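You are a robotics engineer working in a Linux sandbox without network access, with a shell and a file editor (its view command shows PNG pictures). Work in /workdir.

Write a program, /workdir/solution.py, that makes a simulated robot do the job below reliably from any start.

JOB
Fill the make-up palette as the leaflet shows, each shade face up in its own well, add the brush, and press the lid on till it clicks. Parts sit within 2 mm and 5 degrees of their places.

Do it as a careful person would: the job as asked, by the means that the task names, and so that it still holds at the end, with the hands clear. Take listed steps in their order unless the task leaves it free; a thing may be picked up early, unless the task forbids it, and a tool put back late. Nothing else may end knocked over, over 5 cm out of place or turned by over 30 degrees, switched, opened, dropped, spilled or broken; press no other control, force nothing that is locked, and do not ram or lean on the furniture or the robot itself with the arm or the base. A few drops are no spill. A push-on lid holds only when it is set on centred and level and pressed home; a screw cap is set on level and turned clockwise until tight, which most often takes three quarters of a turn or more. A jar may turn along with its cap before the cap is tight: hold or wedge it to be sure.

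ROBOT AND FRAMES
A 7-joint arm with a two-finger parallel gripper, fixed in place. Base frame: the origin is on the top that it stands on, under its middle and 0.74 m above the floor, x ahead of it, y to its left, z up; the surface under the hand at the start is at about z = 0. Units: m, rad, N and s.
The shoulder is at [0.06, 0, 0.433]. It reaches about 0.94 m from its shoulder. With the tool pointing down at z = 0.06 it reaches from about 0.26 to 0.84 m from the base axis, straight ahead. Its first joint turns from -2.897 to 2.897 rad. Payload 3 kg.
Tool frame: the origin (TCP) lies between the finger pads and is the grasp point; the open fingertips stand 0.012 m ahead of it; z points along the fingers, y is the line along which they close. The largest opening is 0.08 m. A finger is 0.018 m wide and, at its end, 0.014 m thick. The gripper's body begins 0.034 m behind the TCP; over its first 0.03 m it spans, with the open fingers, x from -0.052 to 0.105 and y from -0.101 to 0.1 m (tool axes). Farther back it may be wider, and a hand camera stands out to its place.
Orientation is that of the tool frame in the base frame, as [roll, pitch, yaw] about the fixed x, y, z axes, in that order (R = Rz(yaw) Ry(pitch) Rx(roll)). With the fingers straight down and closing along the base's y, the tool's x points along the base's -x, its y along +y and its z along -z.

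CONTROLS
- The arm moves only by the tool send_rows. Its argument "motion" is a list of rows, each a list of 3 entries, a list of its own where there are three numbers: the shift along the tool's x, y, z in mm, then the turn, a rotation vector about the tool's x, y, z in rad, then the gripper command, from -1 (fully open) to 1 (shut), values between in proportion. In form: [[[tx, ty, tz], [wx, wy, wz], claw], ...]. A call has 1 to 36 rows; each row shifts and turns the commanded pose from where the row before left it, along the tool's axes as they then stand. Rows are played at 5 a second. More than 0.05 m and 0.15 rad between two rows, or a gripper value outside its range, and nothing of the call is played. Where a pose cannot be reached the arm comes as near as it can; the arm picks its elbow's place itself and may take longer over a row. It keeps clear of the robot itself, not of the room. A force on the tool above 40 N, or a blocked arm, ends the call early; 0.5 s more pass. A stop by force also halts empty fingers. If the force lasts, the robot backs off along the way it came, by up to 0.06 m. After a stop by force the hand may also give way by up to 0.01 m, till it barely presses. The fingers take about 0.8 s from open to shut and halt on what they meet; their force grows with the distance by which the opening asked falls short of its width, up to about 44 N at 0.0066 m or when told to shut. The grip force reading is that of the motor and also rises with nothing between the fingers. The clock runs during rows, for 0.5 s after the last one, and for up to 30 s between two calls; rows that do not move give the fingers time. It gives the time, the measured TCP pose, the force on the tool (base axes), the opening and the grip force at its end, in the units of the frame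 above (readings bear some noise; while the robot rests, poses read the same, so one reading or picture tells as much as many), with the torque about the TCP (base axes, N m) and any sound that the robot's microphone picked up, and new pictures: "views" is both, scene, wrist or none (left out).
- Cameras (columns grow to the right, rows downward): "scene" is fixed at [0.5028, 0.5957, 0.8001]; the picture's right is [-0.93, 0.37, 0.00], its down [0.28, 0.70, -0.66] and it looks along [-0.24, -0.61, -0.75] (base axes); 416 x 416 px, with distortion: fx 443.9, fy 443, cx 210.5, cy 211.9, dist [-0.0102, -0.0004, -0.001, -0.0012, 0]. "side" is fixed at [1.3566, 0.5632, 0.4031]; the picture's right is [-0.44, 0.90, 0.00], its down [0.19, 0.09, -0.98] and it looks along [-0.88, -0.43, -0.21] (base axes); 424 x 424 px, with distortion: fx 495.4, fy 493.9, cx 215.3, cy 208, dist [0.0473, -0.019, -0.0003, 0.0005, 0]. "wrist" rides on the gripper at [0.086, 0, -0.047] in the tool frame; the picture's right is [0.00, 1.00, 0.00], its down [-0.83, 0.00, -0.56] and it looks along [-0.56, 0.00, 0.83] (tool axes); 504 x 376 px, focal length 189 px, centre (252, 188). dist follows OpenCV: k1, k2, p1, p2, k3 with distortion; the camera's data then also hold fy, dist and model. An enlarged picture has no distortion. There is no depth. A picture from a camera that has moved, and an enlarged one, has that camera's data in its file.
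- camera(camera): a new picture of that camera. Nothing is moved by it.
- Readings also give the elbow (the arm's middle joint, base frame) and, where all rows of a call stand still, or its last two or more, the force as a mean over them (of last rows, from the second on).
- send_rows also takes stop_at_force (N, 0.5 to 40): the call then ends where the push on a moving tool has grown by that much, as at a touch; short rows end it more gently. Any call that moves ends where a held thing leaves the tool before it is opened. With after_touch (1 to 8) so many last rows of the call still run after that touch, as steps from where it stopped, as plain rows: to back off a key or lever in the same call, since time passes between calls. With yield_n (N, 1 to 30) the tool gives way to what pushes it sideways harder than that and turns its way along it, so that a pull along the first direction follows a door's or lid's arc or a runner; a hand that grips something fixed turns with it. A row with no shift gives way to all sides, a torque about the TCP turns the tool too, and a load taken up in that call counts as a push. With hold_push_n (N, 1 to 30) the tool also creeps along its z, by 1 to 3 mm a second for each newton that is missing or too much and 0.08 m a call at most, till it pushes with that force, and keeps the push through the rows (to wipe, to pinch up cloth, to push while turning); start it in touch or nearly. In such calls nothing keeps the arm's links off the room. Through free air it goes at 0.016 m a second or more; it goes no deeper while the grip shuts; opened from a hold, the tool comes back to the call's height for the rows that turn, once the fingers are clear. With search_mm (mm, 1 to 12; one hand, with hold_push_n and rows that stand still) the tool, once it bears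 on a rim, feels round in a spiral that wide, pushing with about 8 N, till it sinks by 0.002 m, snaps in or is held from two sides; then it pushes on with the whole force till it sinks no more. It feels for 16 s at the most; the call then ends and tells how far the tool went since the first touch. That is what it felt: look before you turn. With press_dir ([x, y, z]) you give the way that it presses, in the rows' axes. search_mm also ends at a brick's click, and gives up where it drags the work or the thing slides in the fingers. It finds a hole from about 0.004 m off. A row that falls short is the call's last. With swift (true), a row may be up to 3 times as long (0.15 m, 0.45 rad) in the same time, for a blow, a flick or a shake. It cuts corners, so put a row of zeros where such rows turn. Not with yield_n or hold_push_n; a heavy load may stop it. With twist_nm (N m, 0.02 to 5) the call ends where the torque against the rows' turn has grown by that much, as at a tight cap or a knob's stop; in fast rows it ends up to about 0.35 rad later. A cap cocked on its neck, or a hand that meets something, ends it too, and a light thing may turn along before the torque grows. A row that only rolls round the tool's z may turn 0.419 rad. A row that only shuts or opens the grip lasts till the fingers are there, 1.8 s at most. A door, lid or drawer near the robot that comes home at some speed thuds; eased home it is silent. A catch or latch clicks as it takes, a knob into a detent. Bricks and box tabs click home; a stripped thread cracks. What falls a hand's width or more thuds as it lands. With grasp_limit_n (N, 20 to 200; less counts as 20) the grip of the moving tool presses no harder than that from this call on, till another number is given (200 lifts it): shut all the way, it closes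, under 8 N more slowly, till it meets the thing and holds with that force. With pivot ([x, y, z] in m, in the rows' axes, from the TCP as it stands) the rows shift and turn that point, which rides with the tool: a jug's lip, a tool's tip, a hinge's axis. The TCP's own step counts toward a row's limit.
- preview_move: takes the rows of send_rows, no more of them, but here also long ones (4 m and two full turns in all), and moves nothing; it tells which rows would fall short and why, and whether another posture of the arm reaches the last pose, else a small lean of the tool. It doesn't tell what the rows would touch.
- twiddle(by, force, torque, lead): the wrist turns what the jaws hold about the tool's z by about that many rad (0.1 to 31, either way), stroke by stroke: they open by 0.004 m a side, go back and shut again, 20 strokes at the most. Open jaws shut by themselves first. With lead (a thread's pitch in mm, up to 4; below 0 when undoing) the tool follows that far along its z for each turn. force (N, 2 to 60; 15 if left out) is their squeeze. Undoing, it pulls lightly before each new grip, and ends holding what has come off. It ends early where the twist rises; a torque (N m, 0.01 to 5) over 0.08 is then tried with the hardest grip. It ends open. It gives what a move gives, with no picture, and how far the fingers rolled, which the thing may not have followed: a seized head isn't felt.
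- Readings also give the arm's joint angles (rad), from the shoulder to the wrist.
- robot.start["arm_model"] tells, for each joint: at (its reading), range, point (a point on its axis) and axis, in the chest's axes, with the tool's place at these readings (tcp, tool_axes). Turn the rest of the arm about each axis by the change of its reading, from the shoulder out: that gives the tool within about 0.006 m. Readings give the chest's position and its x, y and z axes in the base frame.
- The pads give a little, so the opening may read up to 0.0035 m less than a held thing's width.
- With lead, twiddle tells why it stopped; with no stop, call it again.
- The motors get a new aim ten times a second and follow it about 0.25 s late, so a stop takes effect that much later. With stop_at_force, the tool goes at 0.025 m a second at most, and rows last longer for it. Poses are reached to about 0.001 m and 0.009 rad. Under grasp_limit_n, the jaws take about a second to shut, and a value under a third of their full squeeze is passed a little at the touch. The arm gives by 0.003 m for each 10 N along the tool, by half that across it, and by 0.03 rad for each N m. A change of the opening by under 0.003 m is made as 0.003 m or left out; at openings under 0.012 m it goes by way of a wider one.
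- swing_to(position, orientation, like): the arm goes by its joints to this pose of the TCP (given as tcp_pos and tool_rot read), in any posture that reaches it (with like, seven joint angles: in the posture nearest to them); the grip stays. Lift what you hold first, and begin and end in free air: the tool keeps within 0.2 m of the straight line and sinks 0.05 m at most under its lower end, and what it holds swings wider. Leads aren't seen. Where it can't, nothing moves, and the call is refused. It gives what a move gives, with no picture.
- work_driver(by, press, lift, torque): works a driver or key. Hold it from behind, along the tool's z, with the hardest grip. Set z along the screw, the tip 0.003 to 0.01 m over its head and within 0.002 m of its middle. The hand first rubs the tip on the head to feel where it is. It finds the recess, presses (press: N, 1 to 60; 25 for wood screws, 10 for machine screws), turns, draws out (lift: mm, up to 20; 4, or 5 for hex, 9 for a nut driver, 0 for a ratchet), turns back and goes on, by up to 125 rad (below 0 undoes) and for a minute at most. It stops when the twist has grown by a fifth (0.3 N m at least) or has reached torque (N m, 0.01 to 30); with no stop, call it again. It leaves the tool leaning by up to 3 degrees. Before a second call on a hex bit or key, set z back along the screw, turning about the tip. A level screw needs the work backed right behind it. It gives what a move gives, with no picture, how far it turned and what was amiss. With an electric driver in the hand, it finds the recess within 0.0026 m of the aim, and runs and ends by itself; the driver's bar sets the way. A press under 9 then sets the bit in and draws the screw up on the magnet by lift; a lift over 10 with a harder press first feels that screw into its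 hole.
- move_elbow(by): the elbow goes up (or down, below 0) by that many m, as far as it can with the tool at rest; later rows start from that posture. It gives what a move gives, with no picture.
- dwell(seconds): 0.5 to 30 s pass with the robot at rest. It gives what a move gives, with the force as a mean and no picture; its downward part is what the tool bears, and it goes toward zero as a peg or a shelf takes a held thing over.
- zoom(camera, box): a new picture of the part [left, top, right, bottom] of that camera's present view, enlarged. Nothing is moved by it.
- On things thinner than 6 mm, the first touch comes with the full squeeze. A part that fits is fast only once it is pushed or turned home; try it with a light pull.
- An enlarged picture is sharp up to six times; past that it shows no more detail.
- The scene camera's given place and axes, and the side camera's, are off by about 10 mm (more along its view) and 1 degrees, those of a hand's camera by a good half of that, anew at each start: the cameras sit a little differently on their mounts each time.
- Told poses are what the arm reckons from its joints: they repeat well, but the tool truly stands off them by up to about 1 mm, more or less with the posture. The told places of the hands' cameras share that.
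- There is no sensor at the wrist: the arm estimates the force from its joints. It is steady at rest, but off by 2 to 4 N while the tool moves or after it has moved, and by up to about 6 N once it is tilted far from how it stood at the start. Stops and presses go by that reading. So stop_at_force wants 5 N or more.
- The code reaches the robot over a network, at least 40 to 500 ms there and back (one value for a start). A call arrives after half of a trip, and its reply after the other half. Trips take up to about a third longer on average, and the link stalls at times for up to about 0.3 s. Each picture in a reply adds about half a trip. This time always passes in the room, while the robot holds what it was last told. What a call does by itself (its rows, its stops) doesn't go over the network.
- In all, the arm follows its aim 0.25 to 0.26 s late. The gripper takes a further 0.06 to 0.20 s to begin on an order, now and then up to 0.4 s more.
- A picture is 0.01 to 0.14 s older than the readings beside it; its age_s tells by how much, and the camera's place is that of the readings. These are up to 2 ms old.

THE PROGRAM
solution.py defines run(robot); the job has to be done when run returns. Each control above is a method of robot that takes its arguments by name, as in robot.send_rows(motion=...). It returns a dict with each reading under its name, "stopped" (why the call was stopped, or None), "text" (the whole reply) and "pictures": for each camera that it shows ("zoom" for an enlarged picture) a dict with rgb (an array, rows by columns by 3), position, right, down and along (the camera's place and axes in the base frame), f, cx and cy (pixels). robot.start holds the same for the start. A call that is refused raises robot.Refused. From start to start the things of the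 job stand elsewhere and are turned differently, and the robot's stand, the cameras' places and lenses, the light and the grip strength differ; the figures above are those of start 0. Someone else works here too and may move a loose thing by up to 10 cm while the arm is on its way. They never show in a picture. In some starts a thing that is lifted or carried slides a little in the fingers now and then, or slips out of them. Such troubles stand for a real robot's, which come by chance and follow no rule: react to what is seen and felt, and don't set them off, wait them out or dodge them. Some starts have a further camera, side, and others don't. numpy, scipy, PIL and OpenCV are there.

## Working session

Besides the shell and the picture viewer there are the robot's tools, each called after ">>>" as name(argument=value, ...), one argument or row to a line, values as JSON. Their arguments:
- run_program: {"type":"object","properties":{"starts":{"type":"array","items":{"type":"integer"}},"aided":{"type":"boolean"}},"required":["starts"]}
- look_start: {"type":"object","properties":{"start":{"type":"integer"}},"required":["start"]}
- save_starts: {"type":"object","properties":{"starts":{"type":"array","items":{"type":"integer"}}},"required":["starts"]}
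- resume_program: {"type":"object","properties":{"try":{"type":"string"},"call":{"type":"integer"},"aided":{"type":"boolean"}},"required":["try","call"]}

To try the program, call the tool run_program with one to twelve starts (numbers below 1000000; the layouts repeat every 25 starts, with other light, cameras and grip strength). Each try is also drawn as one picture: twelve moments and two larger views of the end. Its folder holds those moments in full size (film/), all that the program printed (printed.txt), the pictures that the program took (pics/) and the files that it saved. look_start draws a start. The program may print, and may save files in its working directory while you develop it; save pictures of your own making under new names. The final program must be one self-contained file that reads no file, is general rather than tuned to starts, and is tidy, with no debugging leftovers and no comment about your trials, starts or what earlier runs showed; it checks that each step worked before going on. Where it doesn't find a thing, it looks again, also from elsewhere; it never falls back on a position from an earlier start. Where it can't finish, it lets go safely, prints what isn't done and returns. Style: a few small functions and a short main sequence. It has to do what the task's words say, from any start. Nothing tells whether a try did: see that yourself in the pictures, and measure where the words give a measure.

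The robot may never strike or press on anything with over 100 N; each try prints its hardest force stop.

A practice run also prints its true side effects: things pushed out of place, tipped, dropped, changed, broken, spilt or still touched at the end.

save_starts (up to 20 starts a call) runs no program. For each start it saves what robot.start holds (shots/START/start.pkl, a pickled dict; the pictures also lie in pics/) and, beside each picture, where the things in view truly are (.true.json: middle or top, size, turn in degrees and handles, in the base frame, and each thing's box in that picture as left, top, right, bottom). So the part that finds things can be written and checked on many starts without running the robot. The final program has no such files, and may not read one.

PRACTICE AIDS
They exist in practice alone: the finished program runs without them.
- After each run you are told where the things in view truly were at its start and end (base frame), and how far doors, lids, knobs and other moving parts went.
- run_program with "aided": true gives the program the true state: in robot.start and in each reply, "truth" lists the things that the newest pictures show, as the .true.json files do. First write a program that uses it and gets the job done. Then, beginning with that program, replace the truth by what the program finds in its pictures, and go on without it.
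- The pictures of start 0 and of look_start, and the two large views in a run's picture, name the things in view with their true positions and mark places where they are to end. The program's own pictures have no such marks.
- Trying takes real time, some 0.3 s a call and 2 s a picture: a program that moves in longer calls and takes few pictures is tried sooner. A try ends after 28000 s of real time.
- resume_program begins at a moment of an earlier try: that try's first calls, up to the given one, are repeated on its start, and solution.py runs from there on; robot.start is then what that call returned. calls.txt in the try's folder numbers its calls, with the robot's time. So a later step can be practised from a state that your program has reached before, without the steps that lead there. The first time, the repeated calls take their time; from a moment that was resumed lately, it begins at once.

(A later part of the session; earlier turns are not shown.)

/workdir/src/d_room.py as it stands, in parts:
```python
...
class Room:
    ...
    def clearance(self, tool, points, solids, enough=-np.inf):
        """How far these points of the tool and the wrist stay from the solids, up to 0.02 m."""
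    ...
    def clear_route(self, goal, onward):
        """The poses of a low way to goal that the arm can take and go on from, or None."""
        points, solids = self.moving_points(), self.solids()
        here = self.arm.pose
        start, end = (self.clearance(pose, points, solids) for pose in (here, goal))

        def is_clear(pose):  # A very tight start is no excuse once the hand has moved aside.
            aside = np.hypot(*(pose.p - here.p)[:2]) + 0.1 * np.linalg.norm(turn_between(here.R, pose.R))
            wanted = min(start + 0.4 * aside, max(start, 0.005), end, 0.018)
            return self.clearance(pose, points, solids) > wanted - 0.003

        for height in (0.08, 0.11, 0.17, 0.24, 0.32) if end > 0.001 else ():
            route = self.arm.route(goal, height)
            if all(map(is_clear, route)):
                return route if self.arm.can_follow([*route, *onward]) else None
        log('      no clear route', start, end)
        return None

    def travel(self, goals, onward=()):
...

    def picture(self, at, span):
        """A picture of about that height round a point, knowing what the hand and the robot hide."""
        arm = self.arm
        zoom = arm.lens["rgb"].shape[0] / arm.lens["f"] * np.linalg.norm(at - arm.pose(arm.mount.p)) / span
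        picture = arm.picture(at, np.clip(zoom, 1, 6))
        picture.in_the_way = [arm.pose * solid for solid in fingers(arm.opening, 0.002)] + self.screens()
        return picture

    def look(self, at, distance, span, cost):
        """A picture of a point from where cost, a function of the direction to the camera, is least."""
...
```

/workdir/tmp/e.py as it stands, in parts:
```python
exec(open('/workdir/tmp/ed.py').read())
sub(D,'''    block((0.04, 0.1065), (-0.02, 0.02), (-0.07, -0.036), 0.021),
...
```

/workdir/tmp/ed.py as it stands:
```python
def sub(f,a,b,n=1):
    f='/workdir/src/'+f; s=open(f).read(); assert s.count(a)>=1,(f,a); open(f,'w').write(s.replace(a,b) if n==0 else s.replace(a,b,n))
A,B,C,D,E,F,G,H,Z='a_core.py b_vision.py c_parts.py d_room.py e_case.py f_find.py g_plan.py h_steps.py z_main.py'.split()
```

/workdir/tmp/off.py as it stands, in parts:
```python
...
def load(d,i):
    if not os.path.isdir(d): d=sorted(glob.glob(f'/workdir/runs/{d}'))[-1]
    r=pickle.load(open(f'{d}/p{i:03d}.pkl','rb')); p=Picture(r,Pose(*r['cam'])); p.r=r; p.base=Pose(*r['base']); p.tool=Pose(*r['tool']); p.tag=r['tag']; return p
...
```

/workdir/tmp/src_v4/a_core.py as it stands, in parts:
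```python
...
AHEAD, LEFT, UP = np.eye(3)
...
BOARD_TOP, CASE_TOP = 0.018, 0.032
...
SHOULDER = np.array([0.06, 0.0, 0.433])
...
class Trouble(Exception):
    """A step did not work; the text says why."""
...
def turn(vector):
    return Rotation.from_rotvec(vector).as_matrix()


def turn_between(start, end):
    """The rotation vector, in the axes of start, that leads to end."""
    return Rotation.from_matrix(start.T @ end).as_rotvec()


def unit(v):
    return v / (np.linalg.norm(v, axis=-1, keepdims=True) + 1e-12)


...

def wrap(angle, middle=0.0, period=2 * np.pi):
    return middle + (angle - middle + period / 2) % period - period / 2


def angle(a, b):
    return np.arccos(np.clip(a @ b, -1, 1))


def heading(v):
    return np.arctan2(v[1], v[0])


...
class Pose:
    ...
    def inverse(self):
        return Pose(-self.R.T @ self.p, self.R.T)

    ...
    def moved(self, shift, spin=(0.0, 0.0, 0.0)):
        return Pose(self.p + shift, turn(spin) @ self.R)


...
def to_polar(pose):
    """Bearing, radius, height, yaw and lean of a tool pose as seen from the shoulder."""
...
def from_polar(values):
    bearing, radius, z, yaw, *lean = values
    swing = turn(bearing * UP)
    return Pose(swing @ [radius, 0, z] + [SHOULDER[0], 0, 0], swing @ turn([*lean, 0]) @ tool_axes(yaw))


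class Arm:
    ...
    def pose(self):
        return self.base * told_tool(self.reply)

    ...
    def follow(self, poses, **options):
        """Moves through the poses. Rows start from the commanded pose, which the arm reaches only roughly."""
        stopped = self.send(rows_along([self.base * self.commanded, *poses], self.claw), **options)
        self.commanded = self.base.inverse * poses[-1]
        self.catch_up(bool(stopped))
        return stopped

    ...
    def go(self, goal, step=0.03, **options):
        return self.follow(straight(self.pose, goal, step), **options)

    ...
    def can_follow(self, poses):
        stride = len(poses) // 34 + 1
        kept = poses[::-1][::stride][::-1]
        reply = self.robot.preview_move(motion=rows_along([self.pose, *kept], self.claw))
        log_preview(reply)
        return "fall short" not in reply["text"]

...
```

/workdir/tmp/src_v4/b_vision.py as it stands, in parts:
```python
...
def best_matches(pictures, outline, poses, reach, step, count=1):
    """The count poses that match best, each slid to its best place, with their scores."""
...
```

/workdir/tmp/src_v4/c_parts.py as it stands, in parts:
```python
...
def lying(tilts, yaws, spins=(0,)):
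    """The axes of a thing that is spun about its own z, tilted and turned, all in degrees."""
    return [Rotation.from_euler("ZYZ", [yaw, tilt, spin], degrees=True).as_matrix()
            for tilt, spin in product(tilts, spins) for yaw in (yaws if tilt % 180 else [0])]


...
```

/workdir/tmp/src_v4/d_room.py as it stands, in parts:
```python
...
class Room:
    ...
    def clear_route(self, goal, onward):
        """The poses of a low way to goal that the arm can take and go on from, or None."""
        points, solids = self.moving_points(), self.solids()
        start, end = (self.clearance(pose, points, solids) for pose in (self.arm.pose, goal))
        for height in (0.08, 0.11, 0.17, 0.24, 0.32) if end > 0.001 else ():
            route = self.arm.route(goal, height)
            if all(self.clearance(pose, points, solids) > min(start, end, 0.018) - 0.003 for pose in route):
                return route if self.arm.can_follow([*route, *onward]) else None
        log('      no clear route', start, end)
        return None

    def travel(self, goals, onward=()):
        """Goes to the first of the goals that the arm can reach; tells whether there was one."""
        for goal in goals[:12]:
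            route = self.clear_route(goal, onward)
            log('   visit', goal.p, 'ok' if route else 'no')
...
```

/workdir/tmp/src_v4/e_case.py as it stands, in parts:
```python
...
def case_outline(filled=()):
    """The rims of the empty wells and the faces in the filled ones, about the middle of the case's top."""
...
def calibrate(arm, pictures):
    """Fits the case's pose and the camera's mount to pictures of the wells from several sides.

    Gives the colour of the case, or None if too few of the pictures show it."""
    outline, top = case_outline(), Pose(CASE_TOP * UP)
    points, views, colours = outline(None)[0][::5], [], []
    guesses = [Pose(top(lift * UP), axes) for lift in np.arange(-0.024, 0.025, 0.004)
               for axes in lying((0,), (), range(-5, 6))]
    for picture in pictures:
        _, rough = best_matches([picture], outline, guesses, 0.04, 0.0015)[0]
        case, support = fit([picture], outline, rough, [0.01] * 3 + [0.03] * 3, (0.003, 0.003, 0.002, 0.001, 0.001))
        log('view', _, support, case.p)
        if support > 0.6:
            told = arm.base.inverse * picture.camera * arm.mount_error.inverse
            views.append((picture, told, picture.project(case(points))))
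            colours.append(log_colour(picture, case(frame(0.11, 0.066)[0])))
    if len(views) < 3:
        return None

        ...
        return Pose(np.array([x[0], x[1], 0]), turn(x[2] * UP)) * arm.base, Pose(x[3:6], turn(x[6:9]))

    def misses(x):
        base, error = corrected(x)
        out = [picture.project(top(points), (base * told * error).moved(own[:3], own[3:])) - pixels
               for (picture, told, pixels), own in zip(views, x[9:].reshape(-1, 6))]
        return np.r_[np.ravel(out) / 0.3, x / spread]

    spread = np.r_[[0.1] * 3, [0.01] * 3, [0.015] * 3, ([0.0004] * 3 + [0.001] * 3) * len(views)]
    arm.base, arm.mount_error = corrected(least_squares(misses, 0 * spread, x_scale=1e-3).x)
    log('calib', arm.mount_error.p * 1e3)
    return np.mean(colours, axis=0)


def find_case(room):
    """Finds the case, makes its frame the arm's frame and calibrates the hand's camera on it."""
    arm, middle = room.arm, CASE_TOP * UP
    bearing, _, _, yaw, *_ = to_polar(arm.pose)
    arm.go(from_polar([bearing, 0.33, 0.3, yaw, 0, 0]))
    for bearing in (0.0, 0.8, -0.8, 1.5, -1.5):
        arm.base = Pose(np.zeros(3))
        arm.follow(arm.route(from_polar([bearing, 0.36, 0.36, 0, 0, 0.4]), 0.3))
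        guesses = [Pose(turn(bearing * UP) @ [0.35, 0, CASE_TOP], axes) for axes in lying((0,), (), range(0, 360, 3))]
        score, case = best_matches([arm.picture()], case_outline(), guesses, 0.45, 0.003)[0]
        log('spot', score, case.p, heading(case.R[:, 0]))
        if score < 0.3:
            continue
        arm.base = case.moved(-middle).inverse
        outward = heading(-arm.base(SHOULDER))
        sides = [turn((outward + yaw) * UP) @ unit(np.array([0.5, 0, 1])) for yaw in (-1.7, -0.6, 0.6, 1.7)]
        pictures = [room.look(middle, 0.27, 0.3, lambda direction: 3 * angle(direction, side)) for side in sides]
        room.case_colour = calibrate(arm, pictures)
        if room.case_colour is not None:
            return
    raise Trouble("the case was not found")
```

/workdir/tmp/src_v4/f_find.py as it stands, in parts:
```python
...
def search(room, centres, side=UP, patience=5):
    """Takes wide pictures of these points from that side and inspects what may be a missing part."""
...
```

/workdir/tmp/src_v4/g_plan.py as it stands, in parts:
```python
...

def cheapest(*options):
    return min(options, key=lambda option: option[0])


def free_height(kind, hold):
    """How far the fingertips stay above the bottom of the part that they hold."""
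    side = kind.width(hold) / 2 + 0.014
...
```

```bash
cd /workdir && python - <<'E'
exec(open('tmp/ed.py').read())
sub(D,'''        here = self.arm.pose
        start, end = (self.clearance(pose, points, solids) for pose in (here, goal))

        def is_clear(pose):  # A very tight start is no excuse once the hand has moved aside.
            aside = np.hypot(*(pose.p - here.p)[:2]) + 0.1 * np.linalg.norm(turn_between(here.R, pose.R))
            wanted = min(start + 0.4 * aside, max(start, 0.005), end, 0.018)
            return self.clearance(pose, points, solids) > wanted - 0.003

        for height in (0.08, 0.11, 0.17, 0.24, 0.32) if end > 0.001 else ():
            route = self.arm.route(goal, height)
            if all(map(is_clear, route)):
                return route if self.arm.can_follow([*route, *onward]) else None
        log('      no clear route', start, end)
        return None
''','''        start, end = (self.clearance(pose, points, solids) for pose in (self.arm.pose, goal))
        overlap, best = np.inf, None
        for height in (0.08, 0.11, 0.17, 0.24, 0.32) if end > 0.001 else ():
            route = self.arm.route(goal, height)
            gaps = np.array([self.clearance(pose, points, solids) for pose in route])
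            if gaps.min() > min(start, end, 0.018) - 0.003:
                overlap, best = cheapest((overlap, best), (np.maximum(-gaps, 0).sum(), route))
            if overlap == 0:
                break
        log('      no clear route' if not best else '      route', start, end, overlap) if overlap else None
        return best if best and self.arm.can_follow([*best, *onward]) else None
''')
sub(G,'''def cheapest(*options):
    return min(options, key=lambda option: option[0])


''','')
sub(A,'''def wrap(angle,''','''def cheapest(*options):
    """The option whose first item, its cost, is least."""
    return min(options, key=lambda option: option[0])


def wrap(angle,''')
sub(E,'np.arange(-0.024, 0.025, 0.004)','np.arange(-0.048, 0.049, 0.004)')
sub(E,'guesses, 0.04, 0.0015)','guesses, 0.05, 0.0015)')
sub(E,'[0.1] * 3, [0.01] * 3, [0.015] * 3','[0.1] * 3, 0.01, 0.01, 0.02, [0.015] * 3')
sub(D,'''    def picture(self, at, span):''','''    def picture(self, at, span):''')
s=open('src/e_case.py').read()
i=s.index('def find_case')
s=s[:i]+'''def spot_case(arm, bearing):
    """Looks over the table in one direction; gives the case's rough pose in the robot's frame, or None."""
    arm.base = Pose(np.zeros(3))
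    present, _, _, yaw, *_ = to_polar(arm.pose)
    arm.go(from_polar([present, 0.33, 0.3, yaw, 0, 0]))
    arm.follow(arm.route(from_polar([bearing, 0.36, 0.36, 0, 0, 0.4]), 0.3))
    guesses = [Pose(turn(bearing * UP) @ [0.35, 0, CASE_TOP], axes) for axes in lying((0,), (), range(0, 360, 3))]
    score, top = best_matches([arm.picture()], case_outline(), guesses, 0.45, 0.003)[0]
    log('spot', score, top.p, heading(top.R[:, 0]))
    return top.moved(-CASE_TOP * UP) if score > 0.37 else None


def find_case(room):
    """Finds the case, makes its frame the arm's frame and calibrates the hand's camera on it."""
    arm = room.arm
    for bearing in (0.0, 0.6, -0.6, 1.2, -1.2):
        case = spot_case(arm, bearing)
        if not case:
            continue
        arm.base, pictures = case.inverse, []
        for yaw in heading(-arm.base(SHOULDER)) + np.array([-1.7, -0.6, 0.6, 1.7]):
            side = turn(yaw * UP) @ unit(UP + 0.5 * AHEAD)
            with suppress(Trouble):
                pictures.append(room.look(CASE_TOP * UP, 0.27, 0.3, lambda direction: 3 * angle(direction, side)))
        room.case_colour = calibrate(arm, pictures)
        if room.case_colour is not None:
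            return
    raise Trouble("the case was not found")


'''
s=s.replace('''    for picture in pictures:
        _, rough''','''    for picture in pictures:
        picture.in_the_way = []  # Until the camera is calibrated, the case may seem to lie under the board.
        _, rough''')
open('src/e_case.py','w').write(s)
E
./build.sh; python - <<'E'
exec(open('/workdir/tmp/off.py').read())
log=lambda *a:None
class FA:
    pass
for run in ('025_start27','024_start19','025_start22','025_start29'):
    P=[load(run,i) for i in (2,3,4,5)]
    arm=FA(); arm.base=P[0].base; arm.mount_error=Pose(np.zeros(3))
    t=time.time(); c=calibrate(arm,P); print(run,c,arm.mount_error.p*1e3,arm.base.inverse.p,time.time()-t)
E
```

```text
1700 solution.py
025_start27 [ 0.08625722 -0.08947945  4.844951  ] [  2.24606095   0.7125557  -25.36547891] [0.26556706 0.19878744 0.        ] 2.374279737472534
024_start19 [ 0.07848573 -0.05977178  5.1343675 ] [-1.65995714 -0.50372387 24.30449001] [0.26690233 0.10020298 0.        ] 2.3660242557525635
025_start22 [ 0.05719113 -0.03545713  5.0560465 ] [  3.9518407    0.37064144 -13.10114725] [ 0.25819815 -0.1168721   0.        ] 2.290477752685547
025_start29 [ 0.09478378 -0.0844059   4.9634695 ] [-3.495116    8.07299541 -6.92735368] [ 0.39962776 -0.26642803  0.        ] 2.335456609725952
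```

```bash
cd /workdir && f=runs/025_start33/log.txt; n=$(grep -n "TROUBLE peach" $f | cut -d: -f1); sed -n "$((n-26)),$((n+22))p" $f | cut -c1-260; echo ======; f=runs/025_start25/log.txt; n=$(grep -n "TROUBLE orange the hand" $f | cut -d: -f1); sed -n "$((n-26)),$((n+22))p" $f | cut -c1-160
```

```text
   in hand [0.5641, -0.3257, -1.0789] [0.0315, -0.4627, 0.0] 1.0249 [np.float64(0.94), np.float64(0.62), np.float64(0.61), np.float64(0.21)]
      hold [0.606, -0.2925, 10.5922] slide 0.5872
   in [0.3544, -0.0674, 0.1] [-0.1, -1.3, -2.4] depth 2.8871
  [pic 87] berry t 466.8 cpu 57.8
   in hand [-0.052, 0.6668, 0.2076] [0.1642, -0.2195, 0.0012] 1.0482 [np.float64(0.97), np.float64(0.59), np.float64(0.59), np.float64(0.53)]
      hold [0.6329, 0.3072, 10.7396] slide 0.5896
   opened 0.0512 [0.1, -1.2, -2.0]
  [pic 88] berry t 470.3 cpu 58.0
   confirm 0.9835
   shade berry [0.9461, 0.2251, -1.3182] -1.0595
   seated berry [0.252, -0.6485, -0.053] 0.2735
   seated berry [0.252, -0.6485, -0.053] 0.2735
== peach None call 345
  plan peach cost 1.2581 slant 30.0 hold [0.7942, 0.0, 16.5] lean 37.0371 open 0.06 free 4.3
   visit [0.1908, -0.0322, 0.0815] ok
      q [-0.026, 0.503, -0.49, 2.791, 0.654, 0.67, -0.475]
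  [pic 89] peach t 477.3 cpu 59.1
   pregrasp [-0.3089, 0.1338, -0.0] [0.0001, -0.0, -0.0007] 0.7299
   at grip [-0.108, -0.2421, 0.1721] [-0.0012, -0.0044, 0.001] [0.8, -0.7, -3.0]
   shut 0.0454 20.9 0.046 [0.8, -0.7, -2.8] [-0.2211, -0.319, 0.208]
   visit [0.0462, -0.033, 0.0779] ok
      q [0.73, 0.496, -0.52, 2.822, -0.126, 0.33, -0.449]
  [pic 90] peach t 489.6 cpu 59.2
   wells [-0.022, 1.0537, 0.2593] [0.0, -0.0, -0.0045] 0.7659
   in hand [0.2407, 0.242, 0.1471] [1.1017, -13.8366, 0.6361] 0.8072 [np.float64(0.71), np.float64(0.69), np.float64(0.68), np.float64(0.81)]
      hold [0.5964, 0.2019, 16.9262] slide 0.3059
TROUBLE peach there was no way to its place
== peach peach call 356
  [pic 91] peach t 489.6 cpu 59.4
   in hand [-0.1299, 0.0978, 0.0856] [-0.6684, -2.3732, -0.7142] 0.7521 [np.float64(0.66), np.float64(0.67), np.float64(0.75), np.float64(0.43)]
      hold [0.5898, 0.2754, 16.9248] slide 0.0856
   visit [-0.2912, -0.0211, 0.0685] ok
      q [0.852, 0.92, -0.335, 1.754, -0.218, 1.044, -0.576]
   down [-0.5863, 0.3778, 0.4465] 6.2189 [-0.7, -0.5, 0.6]
   opened 0.0582 [0.5, 1.3, -2.2]
   visit [-0.3049, -0.0231, 0.1075] ok
      q [0.723, 0.691, -0.262, 1.993, -0.023, 0.714, -0.618]
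  [pic 92] peach t 501.4 cpu 59.8
  inspect berry [-0.2818, -0.0154, 0.0263] -> [-0.2826, -0.0157, 0.0236] 1.3725 0.9125
   visit [-0.2819, -0.0163, 0.1083] ok
      q [0.852, 0.635, -0.393, 2.204, 0.606, 0.405, 0.578]
  [pic 93] peach t 505.8 cpu 60.2
     2nd [-0.2828, -0.0156, 0.0236] 0.2079 0.8339
   shade peach [0.171, -0.1648, 0.0326] 0.2592
FOUND peach [-0.2828, -0.0156, 0.0233] 0.0 30.0578
== peach None call 369
  plan peach cost 0.6124 slant 0.0 hold [0.0, 0.0, 11.0] lean 0.0 open 0.06 free 4.3
   visit [-0.2828, -0.0156, 0.0893] ok
      q [0.428, 0.634, -0.033, 2.213, 0.063, 0.297, -0.979]
======
   opened 0.0348 [-0.2, 0.0, -2.6]
  [pic 50] gold t 250.5 cpu 35.8
   confirm 0.9646
   shade gold [0.1051, -0.7461, -0.0082] -0.0244
   seated gold [-0.0693, -0.2351, 0.0239] 0.243
   seated gold [-0.0693, -0.2351, 0.0239] 0.243
== orange None call 171
  plan orange cost 0.5769 slant 0.0 hold [0.0, 0.0, 11.0] lean 0.0 open 0.044 free 4.3
   visit [-0.1165, -0.1699, 0.0713] ok
      q [0.782, 0.572, -0.295, 3.032, -0.358, -0.473, -1.539]
  [pic 51] orange t 260.2 cpu 38.7
   pregrasp [0.2536, 0.0383, 0.0] [-0.0, 0.0, 0.0] 0.9526
      ! None None ["out of reach, approached as far as the arm can: row 4 (row 4: the arm would meet the robot's body; short by 0.005 m and 0.0 rad)"]
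      ! None None ['out of reach, approached as far as the arm can: row 8 (row 8: joint 6 at its end (1 is at the shoulder); short by 0.005 m and 0.0 rad)']
   at grip [-0.0385, 0.3709, 5.5999] [-0.0004, 0.002, 0.0059] [1.6, -0.6, -0.5]
   visit [-0.142, -0.1752, 0.0734] ok
      q [1.503, 0.559, -0.487, 2.8, 1.004, 0.265, -1.108]
  [pic 52] orange t 270.7 cpu 38.9
  inspect white [-0.1165, -0.1699, 0.0053] -> [-0.1158, -0.1697, 0.0058] 0.7605 0.9721
   visit [-0.1236, -0.1466, 0.0745] ok
      q [0.571, 0.422, -0.066, 2.791, 1.314, 0.398, -3.348]
  [pic 53] orange t 275.9 cpu 39.2
     2nd [-0.1162, -0.1698, 0.0058] 0.9108 0.9203
   shade orange [0.5227, -0.4975, -0.4346] -0.5529
   bottom? 0.5492 0.914 0.5541
FOUND orange [-0.1162, -0.1698, 0.0053] 0.0 85.9507
TROUBLE orange the hand met something on its way down
== orange None call 184
  plan orange cost 0.5819 slant 0.0 hold [0.0, 0.0, 11.0] lean 0.0 open 0.044 free 4.3
   visit [-0.1162, -0.1698, 0.0713] ok
      q [1.901, 0.74, -0.754, 2.836, 2.065, 0.552, -3.646]
  [pic 54] orange t 284.0 cpu 42.5
   pregrasp [-0.0686, 0.0382, 0.0] [-0.0, 0.0, -0.0] 0.9539
   at grip [0.7483, -0.2535, -0.1019] [0.0016, 0.002, -0.001] [0.8, 0.6, -0.9]
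   shut 0.0289 26.1 0.03 [0.7, 0.6, -0.9] [0.7158, -0.3482, -0.0006]
   visit [0.0023, 0.0442, 0.075] ok
      q [1.215, 1.094, -0.997, 2.761, 1.923, 0.92, -1.965]
  [pic 55] orange t 298.1 cpu 42.6
   wells [-0.2763, 0.5419, 0.1036] [0.0, 0.0, 0.0025] 0.849
   in hand [-2.195, -0.2147, 1.0266] [0.0712, 0.7058, 0.0] 1.0328 [np.float64(0.95), np.float64(0.29), np.float64(0.95), np.float64(0.55)]
      hold [0.4769, -0.1383, 10.77] slide 0.3694
      ! stopped in row 5: the force on the tool changed by as much as was asked; the commanded pose now lies on the row's line, as far along as the tool got Non
   in [-0.3755, 0.869, 2.6] [0.1, 0.3, 0.3] depth 3.075
  [pic 56] orange t 303.2 cpu 42.8
   in hand [-1.3828, -0.0093, 1.0485] [0.1314, 0.0969, -0.0016] 1.0512 [np.float64(0.97), np.float64(0.4), np.float64(0.31), np.float64(0.35)]
      hold [0.4646, -0.1109, 10.8926] slide 0.1448
TROUBLE orange it did not go into its place
  [pic 57] orange t 305.6 cpu 42.9
   in hand [-1.7231, 0.0693, 0.7479] [0.0868, -0.1739, -0.0012] 0.9426 [np.float64(0.86), np.float64(0.44), np.float64(0.25), np.float64(0.87)]
```

```bash
cd /workdir && python - <<'E'
import glob,re,ast,numpy as np
R=[]
for f in sorted(glob.glob('runs/02[2-5]_*/log.txt')):
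    L=open(f).read().split('\n'); name=None
    for i,l in enumerate(L):
        if l.startswith('=='): name=l.split()[1]
        if l.startswith('   in ['):
            v=ast.literal_eval(re.search(r'\[.*?\]',l).group()); depth=float(l.split('depth')[1])
            fail=any('did not go' in x for x in L[i:i+6]); touch='force on the tool changed' in L[i-1]
            slide=[float(x.split('slide')[1]) for x in L[i-4:i] if 'slide' in x]
            after=[x for x in L[i:i+4] if 'in hand' in x]
            R.append((f.split('/')[1],name,np.hypot(*v[:2]),v[2],depth,fail,touch,slide[-1] if slide else 0))
P=[r for r in R if r[1] not in('lid','brush')]
print(len(P),sum(r[5] for r in P),sum(r[6] for r in P))
for lo,hi in ((0,.3),(.3,.5),(.5,.7),(.7,.9),(.9,3)):
    S=[r for r in P if lo<=r[2]<hi]; print(lo,hi,len(S),sum(r[5] for r in S),sum(r[6] for r in S))
for r in R:
    if r[5]: print(r[0],r[1],*[round(x,2) for x in r[2:5]],r[6],round(r[7],2))
E
```

```text
277 10 15
0 0.3 87 2 4
0.3 0.5 101 3 5
0.5 0.7 56 1 2
0.7 0.9 25 2 2
0.9 3 8 2 2
022_start10 brush 0.33 -0.48 -4.09 False 0.34
022_start10 brush 0.12 -0.23 -2.93 False 0.25
022_start10 brush 0.55 -0.28 -4.07 False 0.66
022_start10 brush 0.49 0.12 -4.8 False 0.93
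022_start10 brush 0.17 0.02 -4.72 False 0.18
022_start10 brush 0.35 -0.02 -4.39 False 0.65
022_start10 brush 0.12 0.08 -3.96 False 0.15
022_start10 brush 0.76 -0.08 -4.2 False 0.56
022_start10 brush 0.41 -0.28 -3.25 False 0.31
022_start11 lid 0.71 5.8 5.53 True 0.45
022_start14 black 0.78 2.7 3.45 True 0.72
022_start6 blue 0.79 2.08 2.24 True 0.81
022_start7 purple 0.32 2.1 2.43 True 0.73
024_start20 teal 0.28 2.01 2.6 True 1.84
024_start22 lid 0.33 5.77 6.0 True 0.6
025_start109 teal 1.13 2.76 3.4 True 0.07
025_start25 orange 0.95 2.6 3.08 True 0.37
025_start33 blue 0.33 2.8 2.96 True 0.42
025_start33 blue 0.42 2.61 2.76 True 0.11
025_start33 lid 0.72 4.81 4.14 True 1.61
025_start51 pink 0.63 0.38 3.62 False 0.74
025_start51 black 0.06 2.5 3.39 True 0.38
```

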